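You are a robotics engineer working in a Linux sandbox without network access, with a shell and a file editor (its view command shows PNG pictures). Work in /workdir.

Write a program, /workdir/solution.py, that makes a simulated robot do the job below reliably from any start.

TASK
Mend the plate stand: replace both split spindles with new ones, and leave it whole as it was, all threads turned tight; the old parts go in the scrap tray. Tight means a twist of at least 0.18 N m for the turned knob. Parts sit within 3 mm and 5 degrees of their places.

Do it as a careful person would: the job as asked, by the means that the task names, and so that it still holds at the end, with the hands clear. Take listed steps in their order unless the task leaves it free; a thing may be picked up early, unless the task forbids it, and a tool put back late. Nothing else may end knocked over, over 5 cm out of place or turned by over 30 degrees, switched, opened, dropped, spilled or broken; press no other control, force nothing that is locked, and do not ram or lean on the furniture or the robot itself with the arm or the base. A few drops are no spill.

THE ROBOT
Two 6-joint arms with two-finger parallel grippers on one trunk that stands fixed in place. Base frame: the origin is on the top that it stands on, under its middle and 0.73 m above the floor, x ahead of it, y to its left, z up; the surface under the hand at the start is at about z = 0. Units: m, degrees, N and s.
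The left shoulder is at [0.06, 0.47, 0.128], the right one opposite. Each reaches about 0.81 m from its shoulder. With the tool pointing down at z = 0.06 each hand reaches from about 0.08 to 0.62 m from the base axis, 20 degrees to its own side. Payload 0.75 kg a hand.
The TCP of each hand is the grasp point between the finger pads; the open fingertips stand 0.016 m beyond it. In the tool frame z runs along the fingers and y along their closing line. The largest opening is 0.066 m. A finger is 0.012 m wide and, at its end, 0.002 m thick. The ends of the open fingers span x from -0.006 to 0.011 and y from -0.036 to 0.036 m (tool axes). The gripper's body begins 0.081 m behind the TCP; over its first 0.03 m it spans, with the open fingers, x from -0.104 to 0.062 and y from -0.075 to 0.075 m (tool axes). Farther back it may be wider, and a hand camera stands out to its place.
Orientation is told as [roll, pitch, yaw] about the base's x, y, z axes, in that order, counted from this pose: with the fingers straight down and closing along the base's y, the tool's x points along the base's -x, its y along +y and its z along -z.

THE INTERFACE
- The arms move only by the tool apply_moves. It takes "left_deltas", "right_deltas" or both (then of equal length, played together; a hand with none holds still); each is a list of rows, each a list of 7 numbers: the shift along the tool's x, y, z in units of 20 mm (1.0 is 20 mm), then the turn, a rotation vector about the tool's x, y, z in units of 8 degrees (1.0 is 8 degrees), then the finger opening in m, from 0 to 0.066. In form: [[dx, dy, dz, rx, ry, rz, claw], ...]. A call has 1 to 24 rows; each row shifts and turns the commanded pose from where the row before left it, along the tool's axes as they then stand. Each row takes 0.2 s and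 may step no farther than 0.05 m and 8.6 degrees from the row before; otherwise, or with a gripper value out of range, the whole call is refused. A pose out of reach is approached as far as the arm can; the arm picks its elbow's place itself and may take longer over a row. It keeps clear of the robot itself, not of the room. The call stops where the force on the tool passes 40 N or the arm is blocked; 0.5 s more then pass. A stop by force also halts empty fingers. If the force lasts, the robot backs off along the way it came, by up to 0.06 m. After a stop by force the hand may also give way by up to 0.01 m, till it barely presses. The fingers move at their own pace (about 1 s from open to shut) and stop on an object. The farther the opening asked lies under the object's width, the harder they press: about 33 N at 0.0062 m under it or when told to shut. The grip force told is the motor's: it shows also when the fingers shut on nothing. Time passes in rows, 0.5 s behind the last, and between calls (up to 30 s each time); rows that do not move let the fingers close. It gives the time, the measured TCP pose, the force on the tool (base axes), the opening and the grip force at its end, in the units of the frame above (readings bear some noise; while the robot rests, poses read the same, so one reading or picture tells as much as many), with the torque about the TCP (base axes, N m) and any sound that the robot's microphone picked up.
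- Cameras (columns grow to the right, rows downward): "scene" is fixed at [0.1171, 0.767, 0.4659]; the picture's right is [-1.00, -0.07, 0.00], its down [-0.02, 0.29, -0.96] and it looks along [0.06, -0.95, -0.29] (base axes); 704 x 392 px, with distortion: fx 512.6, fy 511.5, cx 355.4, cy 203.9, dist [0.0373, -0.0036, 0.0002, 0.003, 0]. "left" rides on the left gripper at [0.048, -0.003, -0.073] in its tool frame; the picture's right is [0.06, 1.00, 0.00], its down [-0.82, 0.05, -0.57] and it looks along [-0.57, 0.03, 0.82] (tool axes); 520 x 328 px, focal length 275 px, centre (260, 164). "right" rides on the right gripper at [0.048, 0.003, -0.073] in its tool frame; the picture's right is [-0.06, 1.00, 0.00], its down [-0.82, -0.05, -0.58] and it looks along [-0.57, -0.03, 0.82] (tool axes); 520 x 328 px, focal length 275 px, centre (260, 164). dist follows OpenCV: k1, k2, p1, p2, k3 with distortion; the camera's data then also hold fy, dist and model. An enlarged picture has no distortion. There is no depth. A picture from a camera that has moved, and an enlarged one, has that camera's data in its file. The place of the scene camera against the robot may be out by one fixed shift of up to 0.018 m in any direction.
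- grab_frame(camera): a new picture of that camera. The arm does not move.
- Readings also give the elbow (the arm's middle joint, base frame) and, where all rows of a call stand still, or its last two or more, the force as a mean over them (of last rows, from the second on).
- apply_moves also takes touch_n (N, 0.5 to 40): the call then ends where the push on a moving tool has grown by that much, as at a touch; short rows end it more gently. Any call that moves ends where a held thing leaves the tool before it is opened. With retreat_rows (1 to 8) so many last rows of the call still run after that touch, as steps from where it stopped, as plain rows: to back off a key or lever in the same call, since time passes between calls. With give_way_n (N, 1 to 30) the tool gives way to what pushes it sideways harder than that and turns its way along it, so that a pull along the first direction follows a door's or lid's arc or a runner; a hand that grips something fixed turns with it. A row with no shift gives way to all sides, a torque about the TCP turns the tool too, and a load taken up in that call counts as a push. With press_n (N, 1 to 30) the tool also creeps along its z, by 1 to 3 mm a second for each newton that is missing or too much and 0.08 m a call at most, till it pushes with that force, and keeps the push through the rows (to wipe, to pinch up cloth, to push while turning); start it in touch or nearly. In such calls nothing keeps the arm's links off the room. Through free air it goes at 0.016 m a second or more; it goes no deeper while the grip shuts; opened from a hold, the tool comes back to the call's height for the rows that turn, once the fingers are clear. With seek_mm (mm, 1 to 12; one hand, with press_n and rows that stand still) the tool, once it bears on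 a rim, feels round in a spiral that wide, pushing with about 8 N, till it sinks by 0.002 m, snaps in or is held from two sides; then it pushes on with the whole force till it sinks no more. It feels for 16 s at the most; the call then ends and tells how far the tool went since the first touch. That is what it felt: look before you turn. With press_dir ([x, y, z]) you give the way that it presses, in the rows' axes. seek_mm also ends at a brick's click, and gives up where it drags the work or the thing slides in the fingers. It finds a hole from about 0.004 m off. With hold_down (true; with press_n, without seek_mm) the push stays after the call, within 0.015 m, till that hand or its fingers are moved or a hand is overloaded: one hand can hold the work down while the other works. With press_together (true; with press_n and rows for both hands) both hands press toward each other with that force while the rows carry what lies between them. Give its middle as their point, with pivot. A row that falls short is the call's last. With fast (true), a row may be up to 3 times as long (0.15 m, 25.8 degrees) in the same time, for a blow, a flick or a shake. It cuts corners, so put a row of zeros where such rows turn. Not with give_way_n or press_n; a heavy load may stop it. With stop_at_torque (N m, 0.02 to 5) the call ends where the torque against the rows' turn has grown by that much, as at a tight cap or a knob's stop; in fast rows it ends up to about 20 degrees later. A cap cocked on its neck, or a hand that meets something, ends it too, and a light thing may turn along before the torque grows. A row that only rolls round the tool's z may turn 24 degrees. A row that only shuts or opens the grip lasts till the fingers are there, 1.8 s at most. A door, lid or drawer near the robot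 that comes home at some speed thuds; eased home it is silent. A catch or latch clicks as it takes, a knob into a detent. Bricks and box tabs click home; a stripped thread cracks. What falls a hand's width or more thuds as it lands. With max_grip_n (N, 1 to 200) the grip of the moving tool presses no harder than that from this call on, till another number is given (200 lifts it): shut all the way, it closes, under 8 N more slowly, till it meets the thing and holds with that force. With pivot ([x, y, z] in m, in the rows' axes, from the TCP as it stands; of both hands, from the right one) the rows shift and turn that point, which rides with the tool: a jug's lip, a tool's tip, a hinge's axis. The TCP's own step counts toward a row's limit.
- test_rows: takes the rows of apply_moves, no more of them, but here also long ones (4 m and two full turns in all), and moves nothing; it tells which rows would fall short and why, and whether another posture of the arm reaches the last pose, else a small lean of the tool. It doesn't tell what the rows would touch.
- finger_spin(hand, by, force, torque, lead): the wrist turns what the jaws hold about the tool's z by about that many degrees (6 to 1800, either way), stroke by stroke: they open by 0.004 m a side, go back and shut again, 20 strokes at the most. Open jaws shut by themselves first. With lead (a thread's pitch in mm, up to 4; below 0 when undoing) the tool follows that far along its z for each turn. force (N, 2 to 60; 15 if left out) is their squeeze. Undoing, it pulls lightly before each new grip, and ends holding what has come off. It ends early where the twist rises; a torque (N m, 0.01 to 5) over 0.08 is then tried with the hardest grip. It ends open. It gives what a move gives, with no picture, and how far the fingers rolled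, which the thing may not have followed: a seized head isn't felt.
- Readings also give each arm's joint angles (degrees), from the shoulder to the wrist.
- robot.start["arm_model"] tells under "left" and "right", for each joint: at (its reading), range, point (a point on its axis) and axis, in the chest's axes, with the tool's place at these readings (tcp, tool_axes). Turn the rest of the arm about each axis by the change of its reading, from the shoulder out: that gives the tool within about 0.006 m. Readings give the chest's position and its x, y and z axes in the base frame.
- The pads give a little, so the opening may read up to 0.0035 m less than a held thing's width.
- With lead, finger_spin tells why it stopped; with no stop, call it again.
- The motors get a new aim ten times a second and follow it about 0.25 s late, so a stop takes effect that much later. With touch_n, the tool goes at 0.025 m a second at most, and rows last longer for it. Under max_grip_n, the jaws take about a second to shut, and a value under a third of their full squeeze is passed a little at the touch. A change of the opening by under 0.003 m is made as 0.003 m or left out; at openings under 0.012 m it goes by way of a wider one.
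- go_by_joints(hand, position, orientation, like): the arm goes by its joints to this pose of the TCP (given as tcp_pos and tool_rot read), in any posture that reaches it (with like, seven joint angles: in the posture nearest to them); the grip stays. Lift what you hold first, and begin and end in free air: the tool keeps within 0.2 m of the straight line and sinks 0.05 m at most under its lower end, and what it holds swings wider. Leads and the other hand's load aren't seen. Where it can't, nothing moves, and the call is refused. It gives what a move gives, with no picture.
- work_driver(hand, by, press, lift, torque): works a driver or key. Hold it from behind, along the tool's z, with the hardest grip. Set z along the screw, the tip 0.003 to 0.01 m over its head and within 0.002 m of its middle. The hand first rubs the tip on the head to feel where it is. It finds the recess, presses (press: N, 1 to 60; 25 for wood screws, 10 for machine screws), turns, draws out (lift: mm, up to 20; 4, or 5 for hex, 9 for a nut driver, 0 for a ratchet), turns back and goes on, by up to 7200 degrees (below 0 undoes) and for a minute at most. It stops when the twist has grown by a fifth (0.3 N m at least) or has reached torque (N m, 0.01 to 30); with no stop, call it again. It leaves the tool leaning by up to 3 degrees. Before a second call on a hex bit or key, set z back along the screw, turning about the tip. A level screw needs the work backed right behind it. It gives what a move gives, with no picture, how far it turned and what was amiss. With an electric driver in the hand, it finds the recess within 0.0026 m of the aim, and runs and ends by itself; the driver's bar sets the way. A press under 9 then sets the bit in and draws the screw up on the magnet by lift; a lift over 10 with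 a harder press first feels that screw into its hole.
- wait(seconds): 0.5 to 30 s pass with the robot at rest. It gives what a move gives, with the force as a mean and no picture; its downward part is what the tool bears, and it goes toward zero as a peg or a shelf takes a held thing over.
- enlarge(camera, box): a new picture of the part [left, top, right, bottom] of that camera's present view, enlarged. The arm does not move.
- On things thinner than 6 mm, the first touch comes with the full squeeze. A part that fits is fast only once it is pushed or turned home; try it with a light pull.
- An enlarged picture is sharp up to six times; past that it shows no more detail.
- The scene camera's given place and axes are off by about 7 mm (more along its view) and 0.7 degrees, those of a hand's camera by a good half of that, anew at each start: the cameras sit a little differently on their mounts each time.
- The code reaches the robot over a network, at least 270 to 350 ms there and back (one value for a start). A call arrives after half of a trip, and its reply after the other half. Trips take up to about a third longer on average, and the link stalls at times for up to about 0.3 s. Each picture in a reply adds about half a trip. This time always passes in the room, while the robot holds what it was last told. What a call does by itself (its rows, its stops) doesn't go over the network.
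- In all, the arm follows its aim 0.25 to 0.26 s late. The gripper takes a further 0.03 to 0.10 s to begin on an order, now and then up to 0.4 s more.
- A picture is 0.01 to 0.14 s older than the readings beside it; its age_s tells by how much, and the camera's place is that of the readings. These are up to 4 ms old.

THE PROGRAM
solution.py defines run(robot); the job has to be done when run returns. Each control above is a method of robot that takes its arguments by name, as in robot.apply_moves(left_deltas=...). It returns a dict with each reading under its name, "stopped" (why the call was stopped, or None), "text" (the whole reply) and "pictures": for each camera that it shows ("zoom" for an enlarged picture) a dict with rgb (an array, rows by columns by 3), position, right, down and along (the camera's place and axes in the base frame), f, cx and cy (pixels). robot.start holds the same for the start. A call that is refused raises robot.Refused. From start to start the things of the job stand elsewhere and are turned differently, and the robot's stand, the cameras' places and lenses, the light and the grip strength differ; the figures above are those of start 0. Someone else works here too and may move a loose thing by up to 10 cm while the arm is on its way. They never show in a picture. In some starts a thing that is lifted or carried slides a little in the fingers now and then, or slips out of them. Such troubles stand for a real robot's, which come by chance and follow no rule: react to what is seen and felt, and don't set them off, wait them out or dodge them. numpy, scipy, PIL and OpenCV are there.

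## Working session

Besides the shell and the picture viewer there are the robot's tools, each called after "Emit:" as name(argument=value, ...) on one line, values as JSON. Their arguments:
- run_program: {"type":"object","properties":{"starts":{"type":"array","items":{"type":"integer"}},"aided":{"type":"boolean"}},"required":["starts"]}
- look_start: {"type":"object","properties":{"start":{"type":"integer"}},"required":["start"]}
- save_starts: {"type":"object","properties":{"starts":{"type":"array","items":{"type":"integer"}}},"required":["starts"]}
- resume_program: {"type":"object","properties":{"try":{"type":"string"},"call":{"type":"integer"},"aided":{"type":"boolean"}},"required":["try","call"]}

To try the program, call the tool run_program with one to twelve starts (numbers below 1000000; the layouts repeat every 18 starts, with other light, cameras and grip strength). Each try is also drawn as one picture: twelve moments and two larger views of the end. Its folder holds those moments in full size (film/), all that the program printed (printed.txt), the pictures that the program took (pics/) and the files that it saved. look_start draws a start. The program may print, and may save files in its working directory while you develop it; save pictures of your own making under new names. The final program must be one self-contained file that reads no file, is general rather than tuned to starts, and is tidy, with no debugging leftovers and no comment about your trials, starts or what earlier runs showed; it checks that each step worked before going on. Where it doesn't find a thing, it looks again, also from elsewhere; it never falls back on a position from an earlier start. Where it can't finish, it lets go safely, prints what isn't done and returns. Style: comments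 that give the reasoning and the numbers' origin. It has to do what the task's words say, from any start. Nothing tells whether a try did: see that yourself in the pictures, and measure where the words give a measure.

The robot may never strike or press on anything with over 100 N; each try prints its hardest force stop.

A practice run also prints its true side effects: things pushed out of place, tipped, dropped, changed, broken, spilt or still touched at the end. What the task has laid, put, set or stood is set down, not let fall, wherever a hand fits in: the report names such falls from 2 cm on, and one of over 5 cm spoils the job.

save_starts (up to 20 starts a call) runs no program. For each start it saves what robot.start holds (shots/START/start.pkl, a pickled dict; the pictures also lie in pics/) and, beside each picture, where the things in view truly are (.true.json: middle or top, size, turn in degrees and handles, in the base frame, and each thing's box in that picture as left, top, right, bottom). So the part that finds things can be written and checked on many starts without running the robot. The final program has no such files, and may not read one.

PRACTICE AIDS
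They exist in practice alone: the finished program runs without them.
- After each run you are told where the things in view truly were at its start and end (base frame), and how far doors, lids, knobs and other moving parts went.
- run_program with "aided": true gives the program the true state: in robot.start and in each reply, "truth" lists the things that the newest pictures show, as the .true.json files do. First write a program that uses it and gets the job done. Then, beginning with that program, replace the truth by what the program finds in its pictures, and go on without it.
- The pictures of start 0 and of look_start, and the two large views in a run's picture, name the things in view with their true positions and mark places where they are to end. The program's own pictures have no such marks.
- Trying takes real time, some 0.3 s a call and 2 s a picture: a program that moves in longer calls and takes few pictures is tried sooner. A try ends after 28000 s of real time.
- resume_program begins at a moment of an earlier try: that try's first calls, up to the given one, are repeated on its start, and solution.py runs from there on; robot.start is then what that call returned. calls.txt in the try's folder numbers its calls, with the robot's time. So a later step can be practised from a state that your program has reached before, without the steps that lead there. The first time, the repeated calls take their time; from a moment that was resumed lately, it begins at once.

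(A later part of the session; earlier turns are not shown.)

```bash
cd /workdir; cat dev/src/_head.txt; cat dev/src/g_job.py
```

```text
"""Mend the plate stand: unscrew its two knobs, lift the top rail off, lay the two split spindles in the
scrap tray, put the new ones in, put the rail back and screw the knobs on tight.

All things are found in the pictures by their shapes and colours, and are followed from picture to picture
by one filter that also learns the errors of the arms and cameras. One hand works while the other lends its
camera for a view from the side. Each step checks its outcome and can be begun again after a mishap.
"""


# ------------------------------------------------------------------ the job

def grasps(height, tilts, depth=3, offset=2):
    """Tool poses in a thing's frame, closing along its y on the point `height` mm up its z, which lies
    `depth` mm beyond the TCP. The pads' middle is 2 mm along the tool's x from the TCP."""
    return tool_pose(height * MM * Z, 0, np.array(tilts) * DEG) @ pose((-offset * MM, 0, -depth * MM))


class Handling:
    """How a part is taken: its width there, its equal poses, the holds on it and a liking for each
    (in m of room). Steep holds are liked best, as they leave most room and a clear view. The `makeshift`
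    ones are for a part that has come to lie where no other hold gets at it."""

    def __init__(self, width, twins, holds, makeshift=()):
        self.width, self.twins, self.holds = width, twins, np.concatenate([*holds, *makeshift])
        self.gap = width + 0.016                        # 8 mm a side to come down with
        self.liking = -angle(self.holds[:, :3, 2], -Z) * 3 * MM
        self.liking[sum(map(len, holds)):] -= 0.1


BOTH_WAYS = flat(0, 0, np.array([0, np.pi]))
KNOB_GRASP = grasps(20, [0], offset=0)              # on the axis, or turning it would swing the stand round
TURNING = Handling(0.029, spins(np.eye(4)), [KNOB_GRASP], [grasps(20, [*range(-135, 0, 15), *range(15, 136, 15)], 6)])
RAIL_HOLDS = Handling(0.026, np.eye(4)[None], [way @ grasps(17, range(-45, 46, 5)) for way in BOTH_WAYS],
                      [way @ pose(x * MM * X) @ grasps(17, range(-45, 46, 15))
                       for x in (-70, -35, 35, 70) for way in BOTH_WAYS])
STANDING = Handling(0.013, spins(np.eye(4)), [grasps(128, range(-85, 86, 5))])
# A spindle on the table can be taken at either end, with the very fingertips.
FALLEN = Handling(0.013, spins(np.array([np.eye(4), pose(148 * MM * Z, turn(0, np.pi))]), 2),
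                  [grasps(128, [*range(-85, -34, 5), *range(35, 86, 5)], 12, 3.5)],
                  [grasps(z, [*range(-135, -44, 15), *range(45, 136, 15)], 12, 3.5) for z in (74, 100, 128)])
# The thread, found by trial: 1 mm a turn, and it lets go of a knob 6 mm above the rail.
PITCH, THREAD, STROKE = 1 * MM, 6 * MM, 270 * DEG
TIGHT = 0.18                                        # N m, from the task


class Job:
    def __init__(self, world):
        self.world, self.arms, self.stand = world, world.arms, world.stand
        self.sights = []                # the lines of sight from which the present part has been watched
        self.slid = np.eye(4)           # how far the stand has been slid, in its own frame
        self.laid = set()               # the spindles that have been let go in the tray
        self.holes = []                 # the places in the row that hold split spindles

    # ---- planning

    def merit(self, arm, tools, gap, ignore=()):
        """How well the arm can work at these tool poses and come down to them, in m of room; -1 if not at
        all. A stretched elbow or wrist turns the motors' scatter into millimetres, so it counts against."""
        q, least = np.nan_to_num(arm.solve(tools)), np.array([1.5, 4]) * MM
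        room = arm.room(tools, gap, ignore=ignore)
        free = (room > least).all(-1)
        room[free] = np.minimum(room[free], arm.room(raised(tools[free], 0.06), gap, ignore=ignore))
        stretch = np.maximum(0, 80 - q[..., 2] / DEG)**2 / 400 + np.maximum(0, 35 - q[..., 4] / DEG)**2 / 200
        return np.where((room > least).all(-1), np.minimum(room, (0.008, 0.025)) @ (0.7, 0.35) - stretch * MM, -1)

    def handling(self, thing, T):
        if thing is self.world.rail:
            return RAIL_HOLDS
        if thing in self.world.knobs:
            return TURNING
        return STANDING if T[2, 2] > 0.7 else FALLEN

    def choose(self, thing, T, goals, liking=0):
        """The score, arm, twin and hold that do best both on the thing at the pose T and at one of the
        goals, each of which may come with a liking. The score is below -0.5 if nothing will do."""
        how, options = self.handling(thing, T), []
        for arm in self.arms:
            here = self.merit(arm, T @ how.twins @ how.holds[:, None], how.gap, [thing])
            there, able = np.full(len(here), -1.0), here.max(1) > -1
            there[able] = (self.merit(arm, goals @ how.holds[able, None], how.gap, [thing]) + liking).max(1, initial=-1)
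            score = np.minimum(here.max(1), there) + 0.15 * (here.max(1) + there) + how.liking
            k = score.argmax()
            options.append((score[k], arm, how.twins[here[k].argmax()], how.holds[k]))
        return max(options, key=lambda o: o[0])

    def merits_held(self, arm, goals):
        return self.merit(arm, goals @ inv(arm.held.local), arm.gap + 0.016, [arm.held])

    def best_goal(self, arm, goals, liking=0):
        """Of equal goals for what the arm holds, the one that suits it best."""
        score = self.merits_held(arm, goals) + liking
        if score.max(initial=-1) < -0.5:
            raise Trouble(f"the {arm.name} hand cannot take the {arm.held.name} where it has to go")
        return goals[score.argmax()]

    def elbow_room(self, thing, poses):
        """How far a thing on the table would be from all else at each of the poses."""
        world, cell = self.world, 0.005
        grid = np.mgrid[-30:150, -120:120, 3:4].reshape(3, -1).T * cell
        room = np.min([np.linalg.norm(grid - ball[:3], axis=1) - ball[3] for ball in world.fixtures if ball[2] < 0.1]
                      + [other.distance(grid, solid=True) for other in world.known
                         if other is not thing and other.parent is None], 0).reshape(180, 240)
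        spots = thing.footprint() @ np.swapaxes(poses[:, :2, :3], 1, 2) + poses[:, None, :2, 3]
        spots = np.round(spots / cell).astype(int)
        return room[np.clip(spots[..., 0] + 30, 0, 179), np.clip(spots[..., 1] + 120, 0, 239)].min(1)

    def free_places(self, thing, arm=None, rest=None):
        """Places in front of the robot to set a part down, with a liking for those that are well clear, near,
        and not at the inner edge of the arms' reach. If an arm holds the part, only those that it gets to."""
        x, y, yaw = self.world.rng.uniform((0.1, -0.38, -np.pi), (0.38, 0.38, np.pi), (4000, 3)).T
        poses = flat(x, y, yaw) @ (thing.rests[0] if rest is None else rest)
        if arm:
            poses = poses[arm.slack(arm.solve(poses @ inv(thing.local))) > 2 * DEG]
        room = self.elbow_room(thing, poses)
        liking = 0.25 * np.minimum(room, 0.075) - 0.02 * np.linalg.norm(poses[:, :2, 3] - thing.p[:2], axis=1)
        liking -= 0.1 * np.maximum(0, 0.2 - poses[:, 0, 3])
        keep = np.argsort(-liking if arm else -np.minimum(room, 0.025), kind="stable")[:400]
        keep = keep[room[keep] > 0.012]
        return poses[keep], liking[keep]

    # ---- handling

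    def approach(self, arm, thing, grasp, gap):
        """Come down on a thing with open fingers, looking twice on the way."""
        arm.rest(gap)
        arm.travel(raised(thing.T @ grasp, 0.06))
        self.world.look(arm, thing)
        arm.line(raised(thing.T @ grasp, 0.034))
        self.world.look(arm, thing)
        arm.line(thing.T @ grasp, step=0.008)
        arm.settle(thing.T @ grasp, 0.9 * MM, tries=4)

    def close_on(self, arm, thing, width):
        arm.rest(0)
        if not width - 0.0055 < arm.gap < width + 0.002:            # the pads give by up to 3.5 mm
            raise Trouble(f"the fingers missed the {thing.name}")

    def take_up(self, arm, thing):
        """Lift what the fingers have closed on, clear of any tenon or stud."""
        under = thing.parent
        thing.attach(arm.tool)
        arm.held = thing
        thing.loosen(spread(1, 1.5), arm.T)
        arm.line(raised(arm.T, 0.045 if thing is self.world.rail else 0.03), step=0.006)
        if under:
            under.loosen(NUDGED)

    def fetch(self, thing, goals, liking=0, relays=2):
        """Pick a thing up so that it can be taken to one of the goals. Returns the arm that has it.
        If no one good hold will do, it goes by way of a better place on the table. If no hold at all takes it
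        there, as with a knob that has fallen over and points the wrong way, it is first turned as it lies."""
        for arm in self.arms:
            if arm.held is thing and not thing.lost and self.merits_held(arm, goals).max() > -0.5:
                return arm
        for arm in self.arms:
            if arm.held:
                self.set_down(arm)
            arm.withdraw()
        if thing.lost:
            raise Trouble(f"the {thing.name} is not to be found")
        how, (score, arm, twin, hold) = self.handling(thing, thing.T), self.choose(thing, thing.T, goals, liking)
        if relays and score < (-0.05 if relays == 2 else -0.5):
            places = self.free_places(thing, rest=thing.rests[0 if relays == 2 else -1])[0][:60]
            scores = np.array([self.choose(thing, T, goals)[0] for T in places])
            places = places[scores > max(scores.max(initial=-1) - 0.012, score + 0.05, -0.5)]
            if len(places):
                self.set_down(self.fetch(thing, places, relays=relays - 1), places)
                return self.fetch(thing, goals, liking, relays=0)
        if score < -0.5:
            raise Trouble(f"no hand can take the {thing.name} where it has to go")
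        thing.attach(thing.parent, twin)
        self.approach(arm, thing, hold, how.gap)
        self.close_on(arm, thing, how.width)
        self.take_up(arm, thing)
        return arm

    def carry(self, arm, goal, height, *needed):
        """Bring what the arm holds to `height` above the goal, and see how it lies in the fingers."""
        arm.travel(raised(goal, height) @ inv(arm.held.local))
        arm.held.loosen(SHIFTED, arm.T)
        self.world.look(arm, *needed)

    def release(self, arm, parent, local, sigma):
        thing, arm.held = arm.held, None
        thing.put(parent, local, sigma)
        thing.lost, thing.fallen = None, False
        arm.rest(arm.gap + 0.016)
        arm.line(raised(arm.T, 0.045), step=0.012)

    def set_down(self, arm, places=None):
        """Put what the arm holds on a free part of the table, or on one of the given places. A spindle
        that is held too steeply to be laid flat is let go as low as the hand gets."""
        thing, liking = arm.held, 0
        if places is None:
            for rest in [lying(6.5, 74, slope) for slope in (0, 15, 30, 45)] if thing.thin else thing.rests:
                places, liking = self.free_places(thing, arm, rest)
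                if self.merits_held(arm, places).max(initial=-1) > -0.5:
                    break
            else:
                raise Trouble(f"no room on the table for the {thing.name}")
        goal = self.best_goal(arm, places, liking)
        self.carry(arm, goal, 0.04)
        if self.elbow_room(thing, goal[None])[0] < 0.004:
            raise Trouble(f"the place for the {thing.name} has been taken")
        arm.line(raised(goal, 3 * MM) @ inv(thing.local), step=0.01)
        arm.line(raised(goal, -2 * MM) @ inv(thing.local), step=0.003, touching=True)
        place = flat(0, 0, yaw_of(thing.T)) @ thing.rests[(thing.rests[:, 2, :3] @ goal[2, :3]).argmax()]
        place[:2, 3] = thing.p[:2]
        self.release(arm, None, place, spread(2, 1) * ON_TABLE)
        self.world.look(arm, thing)

    def watch(self, arm, spots, anew=False):
        """Look at what the arm holds and the `spots` where it is to enter: from the side with the other
        hand's camera, then with its own. Best is a clear view along the fingers' closing line, about which
        the thing may have swung. Another side is taken if asked, or if the pictures don't bear it out."""
        world, other, thing = self.world, self.world.other(arm), arm.held
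        ring = turn(2, np.arange(6))[:, None, :, 0] * 0.008 + np.outer((2 * MM, 0.012), Z)
        ring = (spots[:, None, None] + ring).reshape(-1, 3)
        for _ in range(3):
            if anew or not self.sights:
                other.rest(OPEN)
                options, target = [], spots.mean(0) + 0.015 * Z
                points, rest = np.vstack([ring, apply(thing.T, thing.core)]), set(world.known) - {thing}
                for T, view in world.vantages(other, [target], (0.14, 0.36), (8, 60), 200):
                    sight, distance = unit(target - view.T[:3, 3]), np.linalg.norm(target - view.T[:3, 3])
                    near, far = np.split(view.visible(points, rest), [len(ring)])
                    score = 2.5 * near.mean() + far.mean() + 0.8 * abs(sight @ arm.T[:3, 1])
                    score -= 1.5 * distance + 0.5 * abs(sight[2])
                    options.append((score - sum(0.7 * max(0, sight @ old)**4 for old in self.sights), T, sight))
                if options:
                    _, T, sight = max(options, key=lambda o: o[0])
                    LOG('vantage', len(options), _, sight, abs(sight @ arm.T[:3, 1]))
                    self.sights.append(sight)
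                    other.travel(T)
            thing.loosen(SHIFTED, arm.T)
            score = world.judge(world.look(other if self.sights else None, self.stand), thing)
            LOG('side', score)
            world.look(arm, self.stand)
            if score > GOOD:
                return
            anew = True
        if thing.lost:
            raise Trouble(f"it cannot be made out how the {thing.name} lies in the fingers")

    def fit_on(self, arm, seat, entry, mates, depth=0):
        """Lower what the arm holds until its `mates` (points in its frame) have gone into or over theirs,
        which they meet `entry` above the seat (a pose on the stand), then push it on down to `depth`.
        A landing scatters by about 1 mm and the fits take 1.4 mm, so it may need a few."""
        thing, bias = arm.held, np.zeros(3)
        points = np.r_[mates, mates, [(thing.lo + thing.hi) / 2]]

        def over(height, aside=0 * Z, yaw=0):
            return pose(height * Z - bias + aside) @ self.stand.T @ seat @ flat(0, 0, yaw) @ inv(thing.local)

        def offsets():
            return apply(thing.T, mates) - apply(self.stand.T @ seat, mates)

        def watch(anew=False):
            self.watch(arm, apply(self.stand.T @ seat, mates + entry * Z), anew)

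        self.sights = []
        self.carry(arm, self.stand.T @ seat, entry + 0.025, self.stand)
        for attempt in range(9):
            if arm.room(over(entry), arm.gap, ignore=[thing]).min() < -2 * MM:
< truncated lines 265-373 >
...cannot reach the knob")
        return holds[np.nanargmin(abs(q[:, 5] + way * STROKE / 2))]

    def knob_height(self, knob):
        return (inv(self.stand.T) @ knob.T)[2, 3] - KNOB_Z * MM

    def grip_knob(self, end, way):
        """Close a hand on a knob that sits on its stud. Returns the arm."""
        self.bring_in_reach()
        knob, arm = self.world.knobs[end], self.arms[self.knob_slack(self.stand.T, end).argmax()]
        self.world.other(arm).withdraw()
        self.approach(arm, knob, self.stroke_start(arm, knob, way), TURNING.gap)
        self.close_on(arm, knob, TURNING.width)
        return arm

    def regrip(self, arm, end, way, turned):
        """Let go, turn back and close on the knob again. The stand wanders with each stroke, so look.
        Returns the knob's height above the rail as seen."""
        knob = self.world.knobs[end]
        height = np.clip(self.knob_height(knob) - PITCH * turned / (2 * np.pi), 0, THREAD)
        knob.put(self.stand, raised(seat_at(POST_X[end], KNOB_Z), height), spread((0.3, 0.3, 0.7), 0.5))
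        self.stand.loosen(spread(2.5, 1) * ON_TABLE, knob.T)
        arm.rest(OPEN)                                      # wide, so as not to catch a knob that has wandered
        arm.roll(-way * STROKE / 2 - arm.q_true[5])
        self.world.look(arm, knob)
        goal = knob.T @ self.stroke_start(arm, knob, way)
        LOG('regrip', self.knob_height(knob) * 1000, (arm.T[:3, 3] - goal[:3, 3]) * 1000, arm.torque[2])
        arm.settle(pose(goal[:3, 3], goal[:3, :3] @ turn(2, arm.q_true[5] - arm.solve(goal)[5])), 1.2 * MM, tries=3)
        self.close_on(arm, knob, TURNING.width)
        return self.knob_height(knob)

    def unscrew(self, end):
        """Eight strokes free a knob. It is lifted two strokes later, once it has been seen to rise."""
        knob = self.world.knobs[end]
        if knob.parent is self.stand:
            arm = self.grip_knob(end, -1)
            for stroke in range(18):
                start = arm.q[5]
                # A knob takes under 0.3 N m; at 0.6 the whole stand turns. The stop comes late, so begin slowly.
                if not arm.roll(-STROKE, (23 if stroke else 6) * DEG, stop_at_torque=0.45):
                    arm.roll(start - arm.q[5])
                    self.stand.loosen(spread(5, 5) * ON_TABLE, knob.T)
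                    self.world.upsets += 1
                    raise Trouble("a knob does not turn")
                if self.regrip(arm, end, -1, -STROKE) > THREAD - PITCH and stroke >= 8:
                    break
            else:
                raise Trouble("a knob does not come up its thread")
            arm.roll(-STROKE)
            self.stand.loosen(spread(2.5, 1) * ON_TABLE, knob.T)
            self.take_up(arm, knob)
            self.world.look(arm, self.stand)
        self.put_aside(knob)

    def put_aside(self, thing):
        """See to it that a part lies on the table, where it is in nobody's way."""
        if thing.lost and not thing.parent:
            raise Trouble(f"the {thing.name} is not to be found")
        if thing.parent or self.elbow_room(thing, thing.T[None])[0] < -0.02:
            holder = next((arm for arm in self.arms if arm.held is thing), None)
            self.set_down(holder or self.fetch(thing, self.free_places(thing)[0], relays=0))

    def screw_on(self, end):
        knob, seat = self.world.knobs[end], seat_at(POST_X[end], KNOB_Z)
        if knob.parent is self.stand:
            arm = self.grip_knob(end, 1)
        else:
            if not knob.parent:
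                self.bring_in_reach()
            arm = self.fetch(knob, spins(self.stand.T @ seat))
            if angle(knob.local[:3, 2], -Z) > 12 * DEG:
                self.set_down(arm)
                raise Trouble("a knob was not held along its axis")
            seats = spins(seat, 72)
            q = np.nan_to_num(arm.solve(self.stand.T @ seats @ inv(knob.local)), nan=9)
            wound_back = seats[abs(q[:, 5] + STROKE / 2).argmin()]
            self.fit_on(arm, wound_back, (STUD_Z - KNOB_Z) * MM, np.zeros((1, 3)), THREAD)
            arm.held, knob.lost = None, None
            knob.put(self.stand, raised(seat, THREAD), SEATED)
        self.run_down(arm, end)
        twist = self.tighten(arm, end)
        arm.rest(TURNING.gap)
        arm.line(raised(arm.T, 0.05))
        self.stand.loosen(spread(2.5, 1) * ON_TABLE, knob.T)
        self.world.look(arm, knob)
        if twist < TIGHT + 0.02:
            raise Trouble("a knob is not tight")

    def run_down(self, arm, end):
        """Turn a knob until the twist rises and it is seen on the rail. A seated knob is seen up to
        1.2 mm too high. The stop comes late and the pads may then ride off the knob, so the last strokes
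        are slower. If it binds higher up it may be cocked, and is turned back."""
        for _ in range(20):
            arm.line(raised(arm.T, -2 * MM), touching=True)
            start, height = arm.q[5], self.knob_height(self.world.knobs[end])
            free = arm.roll(STROKE, (23 if height > 2 * MM else 11.5) * DEG, stop_at_torque=0.12)
            if not free and height > 3.5 * MM:
                arm.roll(start - arm.q[5])
            if self.regrip(arm, end, 1, arm.q[5] - start) < 1.8 * MM and not free:
                return
        raise Trouble("a knob does not run down its thread")

    def tighten(self, arm, end):
        """Turn on in small steps, and return the twist reached. The wrist's own friction shows in the
        reading, so it is first measured with open fingers. One reading scatters by 0.04 N m, so it goes by
        the mean of three. The fingers slip at about 0.33 N m, which the thread bears."""
        def twists(count):
            for _ in range(count):
                arm.roll(4 * DEG)
                LOG('twist', arm.torque[2])
                yield arm.torque[2]

        arm.rest(TURNING.gap)
        idle = np.mean(list(twists(6))[1:])
        self.close_on(arm, self.world.knobs[end], TURNING.width)
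        arm.line(raised(arm.T, -2 * MM), touching=True)
        readings = []
        for twist in twists(25):
            readings.append(twist - idle)
            if np.sum(readings[-3:]) / 3 > TIGHT + 0.09:
                break
        LOG('tight', idle, np.array(readings))
        return np.convolve(readings, np.ones(3) / 3).max()

    # ---- the rail and the spindles

    def replace_rail(self):
        rail, seat = self.world.rail, seat_at(0, RAIL_Z)
        if rail.parent is not self.stand:
            arm = self.fetch(rail, (self.stand.T @ seat)[None])
            self.fit_on(arm, seat, (STUD_Z - RAIL_Z) * MM, np.outer(POST_X, X) * MM)
            self.release(arm, self.stand, seat, SEATED)

    def find_split(self):
        """The split spindles are dark and cracked where the others show sound wood."""
        world = self.world
        for attempt in range(5):
            dark = (world.tally[:, 0] + 1) / (world.tally.sum(1) + 2)
            order = np.argsort(dark)
            if dark[order[1]] < 0.3 and dark[order[2]] > 0.55:
                self.holes = sorted(order[2:])
                for hole in self.holes:
                    world.row[hole].paint = DARK
                return
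            world.overlook(self.arms[attempt % 2], np.vstack([apply(t.T, t.core) + 0.008 * self.stand.T[:3, :3] @ -Y
                                                              for t in world.row]), 0.45)
        raise Trouble("it is not clear which spindles are split")

    def tray_cover(self):
        """How wide a strip of the tray's red floor is covered. One spindle covers 13 mm, or half of that
        where it lies under a wall."""
        world, tray = self.world, self.world.tray
        floor = np.mgrid[-36:37, -50:51:10, 11:12].reshape(3, -1).T * MM
        arms = sorted(self.arms, key=lambda a: np.linalg.norm(a.base.p - tray.p))
        for attempt in range(4):
            view = world.overlook(arms[attempt // 3], apply(tray.T, floor[::7] * [1, 1.8, 1]), 0.45)
            points = apply(tray.T, floor)
            shown = view.visible(points, world.known)
            if shown.mean() > 0.85 and not tray.lost and view.table is not None:
                red = (view.colours(view.pixels(points[shown]) + 0.5) - view.table)[:, 0]
                LOG('cover', shown.mean(), (red < 0.35 * np.quantile(red, 0.8)).mean() * 73)
                return (red < 0.35 * np.quantile(red, 0.8)).mean() * 73 * MM
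        raise Trouble("the inside of the scrap tray cannot be seen")

    def scrap(self, number):
        """Lay a spindle in the tray: its far end on the floor, on the free side, the held end a little above."""
        world, tray, spindle = self.world, self.world.tray, self.world.row[self.holes[number]]
        inside = [t for t in world.row if t.parent is tray and t is not spindle]
        sought = spindle.lost and not spindle.parent        # it has been searched for on the table in vain
        if spindle.parent is not tray and not sought:
            sides = [-np.sign(inside[0].local[0, 3]) or 1] if inside else (-1, 1)
            options = list(itertools.product(sides, (-1, 1), (0, 9), (7, 13, 19)))
            poses = np.array([flat(side * 0.014, -way * 0.076, way * (90 + side * skew) * DEG) @ lying(11, 0, slope)
                              for side, way, skew, slope in options])
            liking = np.array([-0.1 * skew - 0.03 * (slope - 7)**2 for _, _, skew, slope in options]) * MM
            arm = self.fetch(spindle, spins(tray.T @ poses, 12), np.repeat(liking, 12))
            goal = inv(tray.T) @ self.best_goal(arm, spins(tray.T @ poses), np.repeat(liking, 48))
            self.carry(arm, tray.T @ goal, 0.05, tray)
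            arm.line(tray.T @ goal @ inv(spindle.local), step=0.008)
            self.release(arm, tray, goal, SEATED)
            self.laid.add(spindle)
            tray.loosen(NUDGED)
        # One spindle may hide the other. So it also counts if it was let go in the tray and lies nowhere around.
        spindle.placed = False
        if self.tray_cover() < (4 + 14 * number) * MM and not (sought and spindle in self.laid):
            spindle.attach(None)
            spindle.lost = world.around(spindle, 0.25)
            raise Trouble("an old spindle is not in the scrap tray")
        spindle.attach(tray)
        spindle.lost = None

    def pairing(self, spares, seats):
        """The score of putting these spindles into these seats in turn; the first narrows the way for the second."""
        saved, scores = self.world.filter.save(), []
        for spindle, seat in zip(spares, seats):
            scores.append(self.choose(spindle, spindle.T, spins(self.stand.T @ seat))[0])
            spindle.put(self.stand, seat, SEATED)
        self.world.filter.restore(saved)
        return min(scores) + 0.1 * sum(scores)

    def insert(self, number):
        world = self.world
        spares = [t for t in world.spares if t.parent is not self.stand]
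        if len(spares) < 2 - number:
            return
        seats = [seat_at(HOLE_X[hole], SEAT_Z) for hole in self.holes]
        seats = [seat for seat in seats if all(apart(t.local, seat)[0] > 0.01 for t in world.spares if t not in spares)]
        begun = [t for t in spares if t.parent is not world.block]
        for arm in self.arms:
            if not arm.held:
                arm.withdraw()
        spares, seats = max(itertools.product(itertools.permutations(begun or spares), itertools.permutations(seats)),
                            key=lambda option: self.pairing(*option))
        arm = self.fetch(spares[0], spins(self.stand.T @ seats[0]))
        seat = inv(self.stand.T) @ self.best_goal(arm, spins(self.stand.T @ seats[0]))
        self.fit_on(arm, seat, (BASE_Z - SEAT_Z) * MM, np.zeros((1, 3)))
        self.release(arm, self.stand, seat, SEATED)

    # ---- the whole

    def steps(self):
        """The job in its order: what each step is called, the step, and its arguments."""
        def both(name, step):
            return [(name.format(which), step, number) for number, which in enumerate(("first", "second"))]

        return [("find the stand, the new spindles and the scrap tray", self.world.check_found),
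                *both("unscrew the {} knob", self.unscrew),
                ("lift the top rail off", self.put_aside, self.world.rail),
                ("tell the split spindles from the sound ones", self.find_split),
                *both("lay the {} split spindle in the scrap tray", self.scrap),
                *both("put the {} new spindle in", self.insert),
                ("put the top rail back", self.replace_rail),
                *both("screw the {} knob on tight", self.screw_on),
                ("slide the stand back, if it was moved", self.slide_back)]

    def back_off(self):
        """After a mishap: open empty fingers, and lift each low hand clear of what it was at."""
        for arm in self.arms:
                if not arm.held:
                    arm.rest(max(arm.grip, min(arm.gap + 0.016, OPEN)))
                above = raised(arm.T, 0.05)
                if arm.T[2, 3] < 0.26 and arm.room(above, arm.gap, ignore=self.world.things).min() > -0.01:
                    arm.line(above, step=0.008, touching=True)

    def persist(self, step, *args):
        """Each step can be begun again from whatever state it was left in."""
        for tries_left in range(5, -1, -1):
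            try:
                self.world.seek()
                if self.stand.lost:
                    raise Trouble("the plate stand is not to be found")
                return step(*args)
            except Trouble as trouble:
                LOG('TROUBLE', step.__name__, trouble)
                self.back_off()
                if not tries_left:
                    raise

    def leave(self):
        """End with empty hands, out of the way. What can't be set down is let go as low as the hand gets."""
        for arm in self.arms:
            for _ in range(3):
                    if arm.held:
                        self.set_down(arm)
                    arm.withdraw()
                    break
                self.back_off()
            if arm.held:
                    arm.line(raised(arm.T, -arm.held.marks()[:, 2].min()), step=0.005, touching=True, touch_n=8)
                    self.release(arm, None, arm.held.T, SEATED)


def run(robot):
    job = Job(World(robot))
    todo = job.steps()
    try:
        job.world.first_look()
        while todo:
            LOG('STEP', todo[0][0])
            job.persist(*todo[0][1:])
            todo.pop(0)
    except Exception as trouble:        # whatever it was, the hands are still to let go safely
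        print(f"Stopped: {trouble}. Not done: " + "; ".join(step[0] for step in todo) + ".")
    job.leave()
```

```bash
cd /workdir; sed -n 255,372p dev/src/g_job.py
```

```text
        self.carry(arm, self.stand.T @ seat, entry + 0.025, self.stand)
        for attempt in range(9):
            if arm.room(over(entry), arm.gap, ignore=[thing]).min() < -2 * MM:
                raise Trouble(f"the {thing.name} has swung too far in the fingers")
            arm.line(over(entry + 6 * MM))
            watch(attempt in (2, 4, 7))
            # After three misses the pictures may mislead a little, so points around are tried as well.
            aside = turn(2, 2.4 * attempt) @ X * MM * (attempt > 2)
            arm.settle(over(entry + 2.5 * MM, aside), 0.6 * MM, apply(thing.local, points))
            before = offsets()
            arm.line(over(entry - 1 * MM, aside), touching=True)
            bias[:2] += 0.3 * (offsets() - before).mean(0)[:2]
            LOG('land', attempt, before.ravel() * 1000, offsets().ravel() * 1000)
            arm.line(over(entry - 5.5 * MM, aside), step=0.002, touching=True)
            self.stand.loosen(NUDGED)
            LOG('down', offsets().ravel() * 1000)
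            if offsets()[:, 2].max() < entry - 2.5 * MM:        # the hand sank; did the thing, or only swing?
                watch()
                LOG('seen', offsets().ravel() * 1000)
                if offsets()[:, 2].max() < entry - 2.5 * MM and np.linalg.norm(offsets()[:, :2], axis=1).max() < 4 * MM:
                    break
            arm.line(raised(arm.T, 8 * MM), touching=True)
        else:
            raise Trouble(f"the {thing.name} does not go into its place")
        bias[:], stuck = 0, False
        for attempt in range(12):
            height = offsets()[:, 2].max()
            if height < depth + 2 * MM:
                return
            if stuck:                                           # on a ledge: rub it to and fro across the middle
                for k, side in itertools.product(range(3), (1, -1)):
                    across = turn(2, (attempt / 2 + k) * np.pi / 3) @ X * 2 * MM * side
                    arm.line(over(max(height - 3 * MM, depth), across, 0.6 * DEG * side * (k > 0)), touching=True)
            arm.line(over(max(height - 7 * MM, depth - 1.5 * MM)), step=0.003, touching=True)
            self.stand.loosen(NUDGED)
            watch()
            stuck = offsets()[:, 2].max() > height - 2.5 * MM
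            LOG('push', offsets().ravel() * 1000, stuck)
        raise Trouble(f"the {thing.name} does not go all the way down")

    # ---- the stand

    def knob_slack(self, stand, end):
        """For each arm, how far its joints keep from their limits straight above a knob, for a stack of
        poses of the stand."""
        p = (stand @ seat_at(POST_X[end], KNOB_Z) @ KNOB_GRASP[0])[..., :3, 3]
        return np.array([[arm.slack(arm.solve(tool_pose(p + h * Z, heading(p - arm.base.p)))) for arm in self.arms]
                         for h in (0, 0.06)]).min(0)

    def slide_stand(self, goal):
        """Draw the stand along by its back rail, at the end that has farther to go."""
        stand, start = self.stand, self.stand.T
        along = flat(np.linspace(-110, 110, 11) * MM, 45.2 * MM, 0)
        holds = (along[:, None, None] @ BOTH_WAYS[:, None] @ grasps(110, range(-30, 31, 10))).reshape(-1, 4, 4)
        way = np.linalg.norm((goal @ holds - start @ holds)[:, :3, 3], axis=1)
        liking = 0.02 * way / way.max() - 0.005 * angle(holds[:, :3, 2], -Z)
        options = []
        for arm in self.arms:
            arm.withdraw()
        for arm in self.arms:
            ends = np.minimum(self.merit(arm, start @ holds, 0.04),
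                              self.merit(arm, goal @ holds, 0.04, self.world.riders(stand)))
            ends[abs(arm.solve(start @ holds) - arm.solve(goal @ holds))[:, 5] > np.pi] = -1    # the wrist would wrap
            options.append(((ends + liking).max(), arm, holds[(ends + liking).argmax()]))
        score, arm, grasp = max(options, key=lambda o: o[0])
        if score < -0.5:
            raise Trouble("no hand can slide the plate stand")
        self.approach(arm, stand, grasp, 0.04)
        self.close_on(arm, stand, 0.024)
        arm.line(raised(goal @ grasp, 1 * MM), step=0.005, touching=True)
        arm.rest(0.044)
        stand.put(None, goal, spread(6, 3) * ON_TABLE)
        arm.line(raised(arm.T, 0.06))
        self.world.look(arm)
        self.world.seek()
        self.slid = self.slid @ inv(start) @ stand.T

    def bring_in_reach(self):
        """A knob close to the trunk can't be turned from straight above. Then slide the stand, as
        little as will do."""
        for _ in range(4):
            stand = self.stand.T
            if all(self.knob_slack(stand, end).max() > 0.8 * DEG for end in (0, 1)):
                return
            x, y, yaw = self.world.rng.normal(size=(3, 8000)) * [[0.04], [0.025], [12 * DEG]]
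            poses = flat(stand[0, 3] + x, stand[1, 3] + y, yaw_of(stand) + yaw)
            slack = np.min([self.knob_slack(poses, end).max(0) for end in (0, 1)], 0)
            feet = sum(np.linalg.norm(((poses - stand) @ [foot * MM, 0, 0, 1]), axis=1) for foot in POST_X)
            crowded = np.maximum(0, 0.03 - self.elbow_room(self.stand, poses))
            cost = feet + 3 * crowded + 2 * np.maximum(0, 2.2 * DEG - slack)
            LOG('slide', x[cost.argmin()], y[cost.argmin()], yaw[cost.argmin()] / DEG, cost.min(), feet[cost.argmin()])
            self.slide_stand(poses[cost.argmin()])
        raise Trouble("a knob stays out of reach")

    def slide_back(self):
        """Undo the sliding, if it took the stand more than half way to counting as out of place."""
        for _ in range(3):
            distance, turned = apart(self.slid, np.eye(4))
            goal = self.stand.T @ inv(self.slid)
            LOG('slid', distance, turned / DEG)
            if distance < 0.03 and turned < 18 * DEG or self.elbow_room(self.stand, goal[None])[0] < 0.004:
                return
            self.slide_stand(goal)

    # ---- the knobs

    def stroke_start(self, arm, knob, way):
        """The tool's pose in the knob's frame from which a whole stroke can be made in that sense."""
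        holds = inv(knob.T) @ spins(pose(knob.p), 72) @ KNOB_GRASP
        q = arm.solve(knob.T @ holds)
        if np.isnan(q).all():
            raise Trouble(f"the {arm.name} hand cannot reach the knob")
        return holds[np.nanargmin(abs(q[:, 5] + way * STROKE / 2))]

    def knob_height(self, knob):
        return (inv(self.stand.T) @ knob.T)[2, 3] - KNOB_Z * MM

    def grip_knob(self, end, way):
```

```bash
cd /workdir; cat dev/src/e_arm.py
```

```text
# ------------------------------------------------------------------- an arm

OPEN = 0.066
# Balls (x, y, z, r in mm, tool frame) that cover a finger, y from its pad, and the gripper's body.
FINGER_BALLS = np.array([(1, 2, 13, 3.5), (6, 2, 13, 3.5), (-2, 4, 3, 5.5), (7, 4, 3, 5.5),
                         (-5, 7, -9, 7.5), (8, 7, -9, 7.5), (-7, 11, -23, 10), (9, 11, -23, 10),
                         (-8, 14, -42, 16), (14, 14, -42, 16), (6, 12, -62, 26)])
BODY_BALLS = np.array([(x, y, -104, 24) for x in (-82, -50, -18, 12, 40) for y in (-52, -17, 17, 52)]
                      + [(48, 0, -80, 14), (-70, 0, -140, 35), (0, 0, -150, 48), (0, 0, -200, 45)])


def camera_pose(picture):
    axes = np.column_stack([picture["right"], picture["down"], picture["along"]])
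    return pose(picture["position"], Rotation.from_matrix(axes).as_matrix())


class Lag:
    """How far each joint rests from its command: an offset, a sag with the links' weight, and friction
    against the way it last moved. Learnt as the arm moves, from values seen on small test steps."""
    SCATTER = np.array([0.09, 0.11, 0.13, 0.1, 0.15, 0.14]) * DEG      # the joints stick and slip by this much

    def __init__(self):
        sag, friction = (0, -0.14, -0.17, 0, 0, 0), (0.28, 0.5, 0.48, 0.15, 0.2, 0.3)
        self.mean = np.column_stack([np.zeros(6), sag, friction]) * DEG
        self.P = np.tile(np.diag([0.5, 0.1, 0.12])**2, (6, 1, 1)) * DEG**2

    @staticmethod
    def terms(q, way):
        return np.column_stack([np.ones(6), weight_torque(q), way])

    def __call__(self, q, way):
        return (self.terms(q, way) * self.mean).sum(1)

    def learn(self, q, way, lag, travel):
        """Returns the offsets found: by so much the command is not where it was believed to be."""
        self.P[:, 0, 0] += (0.01 * travel)**2 + (0.02 * DEG)**2
        h = self.terms(q, way)
        Ph = np.einsum("jab,jb->ja", self.P, h)
        gain = Ph / ((h * Ph).sum(1) + self.SCATTER**2)[:, None] * abs(way)[:, None]
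        self.mean += gain * (lag - self(q, way))[:, None]
        self.P -= gain[:, :, None] * Ph[:, None, :]
        offsets, self.mean[:, 0] = self.mean[:, 0].copy(), 0
        return offsets

    def forget_offsets(self):
        self.P[:, 0, 0] += (0.5 * DEG)**2


class Arm:
    """Moves one hand to true poses. It plans in the joints, where friction and sag can be undone."""

    def __init__(self, world, name):
        self.world, self.robot, self.name = world, world.robot, name
        side = 1 if name == "left" else -1
        self.shoulder = pose((0.06, 0.47 * side, 0.128))
        # Joint ranges with a margin. The first joint meets the trunk at 78 degrees inwards, and the
        # elbow is kept well off straight, where its angle can't be told from the tool's pose.
        swing = (-76.5, 65) if side > 0 else (-65, 76.5)
        self.limits = np.array([swing, (-40, 67), (28, 165), (-170, 170), (12, 123), (-170, 170)]).T * DEG
        self.base = Frame(world.filter, None, self.shoulder, spread(4, 1))
        self.joints = Joints(world.filter, self.base)
        self.tool = Frame(world.filter, self.joints, np.eye(4), np.zeros(6))    # what the model misses here
        self.lag = Lag()
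        self.held, self.grip = None, OPEN
        self.read(self.robot.start)
        # The camera's pose on the hand: first as it is told, then as it was found each time.
        self.mounts = [inv(self.reading) @ camera_pose(self.robot.start["pictures"][name])]
        self.camera = Frame(world.filter, self.tool, self.mounts[0], MOUNT)
        self.anchor()

    @property
    def T(self):
        return self.tool.T

    @property
    def q_true(self):
        return self.joints.true(self.q)

    def read(self, reply):
        def value(key):
            return np.array(reply[f"{self.name}_{key}"])
        R = Rotation.from_euler("xyz", value("tool_rot"), degrees=True).as_matrix() @ DOWN
        self.reading = pose(value("tcp_pos"), R)
        self.gap, self.squeeze = float(value("finger_gap")), float(value("grip_force"))
        self.force, self.torque = value("ft_force"), value("ft_torque")
        self.q = inverse(inv(self.shoulder) @ self.reading, UPPER + FORE - 1e-6)
        # What the arm's model misses (0.7 mm, 0.3 degrees) changes as the joints move, over some 15 degrees.
        kept = np.exp(-np.linalg.norm(self.q - self.joints.q) / (15 * DEG))
        P, k = self.world.filter.P, self.tool.k
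        P[k, :] *= kept
        P[:, k] *= kept
        self.tool.local = between(np.eye(4), self.tool.local, kept)
        self.tool.loosen(spread(0.7, 0.3) * np.sqrt(1 - kept**2))
        self.joints.q = self.q

    def solve(self, T):
        """The true joint angles for a true tool pose."""
        return inverse(inv(self.base.T) @ T @ inv(self.tool.local))

    def slack(self, q):
        """How far true joint angles keep from their limits; below zero out of reach."""
        read = q - self.joints.local[:6]
        return np.nan_to_num(np.minimum(read - self.limits[0], self.limits[1] - read).min(-1), nan=-1)

    def balls(self, q, gap, load=()):
        """World balls (..., n, 4) that cover the arm at true joint angles `q`, with `load` in its hand."""
        fingers = [(FINGER_BALLS * MM + [0, gap / 2, 0, 0]) * [1, side, 1, 1] for side in (-1, 1)]
        hand = np.vstack([*fingers, BODY_BALLS * MM, np.reshape(load, (-1, 4))])
        elbow, wrist, _, _, D, _ = chain(q)
        points = wrist[..., None, :] + (hand[:, :3] + HAND * Z) @ np.swapaxes(D, -1, -2)
        links = [elbow * t for t in (0.6, 0.8, 1)] + [elbow + (wrist - elbow) * t for t in (0.2, 0.4, 0.6, 0.8)]
        points = apply(self.base.T, np.concatenate([points, np.stack(links, -2)], -2))
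        radii = np.r_[hand[:, 3], [0.045] * len(links)]
        return np.concatenate([points, np.broadcast_to(radii[:, None], points.shape[:-1] + (1,))], -1)

    def load(self, thing=None, grasp=None):
        """The balls of a thing held with `grasp` (its pose in the tool's frame); by default of what is held."""
        if thing is None:
            if self.held is None:
                return ()
            thing, grasp = self.held, self.held.local
        balls = thing.balls()
        return np.column_stack([apply(grasp, balls[:, :3]), balls[:, 3]])

    def send(self, rows, **options):
        """Returns whether all rows ran."""
        for i in range(0, len(rows), 24):
            try:
                reply = self.robot.apply_moves(**{f"{self.name}_deltas": rows[i:i + 24]}, **options)
            except self.robot.Refused as refusal:
                self.anchor()
                raise Trouble(f"a move of the {self.name} hand was refused: {refusal}") from refusal
            ran = not reply["stopped"] and "short" not in reply["text"]
            self.world.read(reply)
            if not ran:
                self.anchor()
            self.world.check_grips()
            if not ran:
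                return False
        return True

    def rows_to(self, command):
        """The rows that take the command to new joint angles: one, unless that would pass a row's limits."""
        A, B, self.command = forward(self.command), forward(command), command
        count = int(np.max(np.divide(apart(A, B), (0.048, 8.4 * DEG)))) + 1
        poses = np.array([between(A, B, k / count) for k in range(count + 1)])
        return [np.r_[step[:3, 3] / 0.02, rotvec(step[:3, :3]) / (8 * DEG), self.grip].tolist()
                for step in inv(poses[:-1]) @ poses[1:]]

    def play(self, path, touching=False, **options):
        """Send joint readings to pass through, one a row, each with the lag added that it will meet.
        While `touching` something, the joints' lag tells of the push and is not learnt from.
        Returns whether all rows ran."""
        start, rows, way = self.q, [], np.zeros(6)
        for q in path:
            moves = abs(q - self.aim) > 0.03 * DEG
            way, self.aim = np.where(moves, np.sign(q - self.aim), way), np.where(moves, q, self.aim)
            rows += self.rows_to(self.aim + self.lag(self.aim, way))
        self.resting = False
        if not self.send(rows, **options):
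            return False
        if not touching:
            travel = np.linalg.norm(self.q - start)
            self.command = self.command - self.lag.learn(self.q, way, self.command - self.q, travel)
            self.aim = self.q
        return True

    def anchor(self):
        """At the start and after a stop, the command is only known from the readings."""
        self.aim, self.command, self.resting = self.q, self.q + self.lag(self.q, np.zeros(6)), True
        self.lag.forget_offsets()

    def legs(self, corners, step):
        """Joint readings along straight joint-space legs, close enough for one row each."""
        path = []
        for a, b in zip(corners, corners[1:]):
            fine = [forward(q) for q in np.linspace(a, b, 9)]
            size = np.max([apart(A, B) for A, B in zip(fine, fine[1:])], 0) * 8
            path += list(np.linspace(a, b, int(max(size[0] / step, size[1] / (5.5 * DEG))) + 2)[1:])
        return [self.joints.reading(q) for q in path]

    def line(self, T, step=0.02, **options):
        """Move the tool straight to a true pose."""
        start = self.T
        distance, turned = apart(start, T)
        count = int(max(distance / step, turned / (5.5 * DEG))) + 1
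        path = self.solve(np.array([between(start, T, t) for t in np.arange(1, count + 1) / count]))
        if self.slack(path).min() < -1.5 * DEG:
            raise Trouble(f"the {self.name} hand cannot reach that far")
        return self.play([self.joints.reading(q) for q in path], **options)

    def settle(self, T, tolerance=0.6 * MM, points=((0, 0, 0),), tries=8):
        """Creep up on a true pose until the `points` (tool frame) are within the tolerance; height counts
        half. Each joint that moves scatters anew, so only those are moved that are worth it."""
        for attempt in range(tries + 1):
            A, at = self.joints.jacobian()[:, self.joints.k][:, :6], apply(self.T, points)
            weight = np.array([1, 1, 0.5]) / np.sqrt(len(at))
            J = np.vstack([(A[:3] + np.cross(A[3:].T, p).T) * weight[:, None] for p in at] + [0.04 * A[3:]])
            miss = np.r_[((apply(T, points) - at) * weight).ravel(), 0.04 * rotvec(T[:3, :3] @ self.T[:3, :3].T)]
            if np.linalg.norm(miss) < tolerance or attempt == tries:
                return np.linalg.norm(miss)
            options = []
            for used in map(np.array, itertools.islice(itertools.product((False, True), repeat=6), 1, None)):
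                step = np.zeros(6)
                step[used] = np.linalg.lstsq(J[:, used], miss, rcond=None)[0]
                options.append((((miss - J @ step)**2).sum() + 0.5 * ((J * Lag.SCATTER * used)**2).sum(), step))
            self.play([self.q + min(options, key=lambda o: o[0])[1]])

    def rest(self, grip=None):
        """Put the command in the middle of the joints' friction; at its edge the arm creeps by up to
        0.5 mm a second. Then open or shut the fingers, if asked."""
        if self.resting and grip in (None, self.grip):
            return
        self.aim, rows = self.q, self.rows_to(self.q + self.lag(self.q, np.zeros(6)))
        if grip is not None:
            self.grip = grip
            rows.append([0, 0, 0, 0, 0, 0, grip])
        self.send(rows)
        self.resting = True

    def roll(self, by, step=23 * DEG, **options):
        """Turn the last joint alone; rows that only roll may take 24 degrees."""
        count = int(abs(by) / step) + 1
        self.command = self.command + [0, 0, 0, 0, 0, by]
        ran = self.send([[0, 0, 0, 0, 0, by / count / (8 * DEG), self.grip]] * count, **options)
        self.aim = self.q
        return ran

    def room(self, T, gap, load=(), ignore=()):
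        """For true tool poses, the room in m around the fingers, and around the rest of the arm; for that
        also 8 mm count for each degree that the joints keep from their limits. Below zero a pose is barred."""
        q, n = self.solve(T).reshape(-1, 6), 2 * len(FINGER_BALLS)
        room = np.repeat(self.slack(q)[:, None] * 8 * MM / DEG, 2, 1)
        able = np.flatnonzero(room[:, 1] > 0)
        for some in np.array_split(able, len(able) // 400 + 1) if len(able) else ():
            each = self.world.clearance(self, q[some], gap, load, ignore)
            room[some] = np.column_stack([each[:, :n].min(1), np.minimum(room[some, 1], each[:, n:].min(1))])
        return room.reshape(T.shape[:-2] + (2,))

    def travel(self, T, margin=0.025):
        """Go round everything that is known to a true pose."""
        goal = self.solve(T)
        if self.slack(goal) < -1.5 * DEG:
            raise Trouble(f"the {self.name} hand cannot reach that place")
        path = [self.q] + self.legs(self.route(goal, margin), 0.03 if self.held else 0.038)
        if not self.play(path[1:]) and apart(self.T, T)[0] > 0.015:
            reached = np.linalg.norm(np.array(path) - self.q, axis=1).argmin()
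            self.play(self.legs([self.q_true, self.joints.true(path[max(0, reached - 3)])], 0.02))
            raise Trouble(f"the {self.name} arm was held up on its way")

    def withdraw(self):
        """Take the hand out of the way, high up in front of its own shoulder."""
        side = np.sign(self.shoulder[1, 3])
        places = np.array([tool_pose((x, side * y, 0.34), 0) for x in (0.3, 0.25) for y in (0.44, 0.4)])
        if min(apart(self.T, T)[0] for T in places) > 0.04:
            self.travel(places[np.minimum(self.room(places, OPEN, self.load()).min(1), 0.06).argmax()])

    def route(self, goal, margin):
        """Corners of a free path in the joints: two random trees grow together, then shortcuts are taken."""
        start, rng, load, gap = self.q_true, self.world.rng, self.load(), max(self.gap, self.grip)
        weights = np.array([0.5, 0.5, 0.4, 0.2, 0.25, 0.12])          # about m of travel per rad
        ends = np.array([start, goal])
        room = self.world.clearance(self, ends, gap, load).min(1)

        def free(a, b):
            q = np.linspace(a, b, int(np.linalg.norm((a - b) * weights) / 0.012) + 2)
            # Close to its two ends a path need be no freer than they are.
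            away = np.linalg.norm((q[:, None] - ends) * weights, axis=2)
            need = np.minimum(margin, (room - 0.002 + 0.15 * away).min(1))
            return (self.world.clearance(self, q, gap, load).min(1) >= need).all()

        path, trees = [start, goal], ([[start]], [[goal]])
        for attempt in itertools.count():
            if attempt == 0 and free(start, goal):
                return path
            if attempt > 600:
                raise Trouble(f"no free way for the {self.name} arm")
            mine, other = trees[attempt % 2], trees[1 - attempt % 2]
            branch = mine[rng.integers(len(mine))]
            q = branch[-1] + rng.normal(size=6) * rng.uniform(0.02, 0.1) / weights + [0, -0.1, -0.05, 0, 0, 0]
            q = np.clip(q, *(self.limits + self.joints.local[:6]))
            if free(branch[-1], q):
                mine.append(branch + [q])
                nearest = min(other, key=lambda b: np.linalg.norm((b[-1] - q) * weights))
                if free(q, nearest[-1]):
                    path = (mine[-1] + nearest[::-1])[::-1 if attempt % 2 else 1]
                    break
        for _ in range(40):
            s = np.sort(rng.uniform(0, len(path) - 1, 2))
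            i, j = s.astype(int)
            a, b = (path[k] + (t - k) * (path[k + 1] - path[k]) for k, t in zip((i, j), s))
            if i < j and free(a, b):
                path = path[:i + 1] + [a, b] + path[j + 1:]
        corners = [start]
        while len(path) > 1:
            path = path[next((k for k in range(len(path) - 1, 1, -1) if free(path[0], path[k])), 1):]
            corners.append(path[0])
        return corners
```

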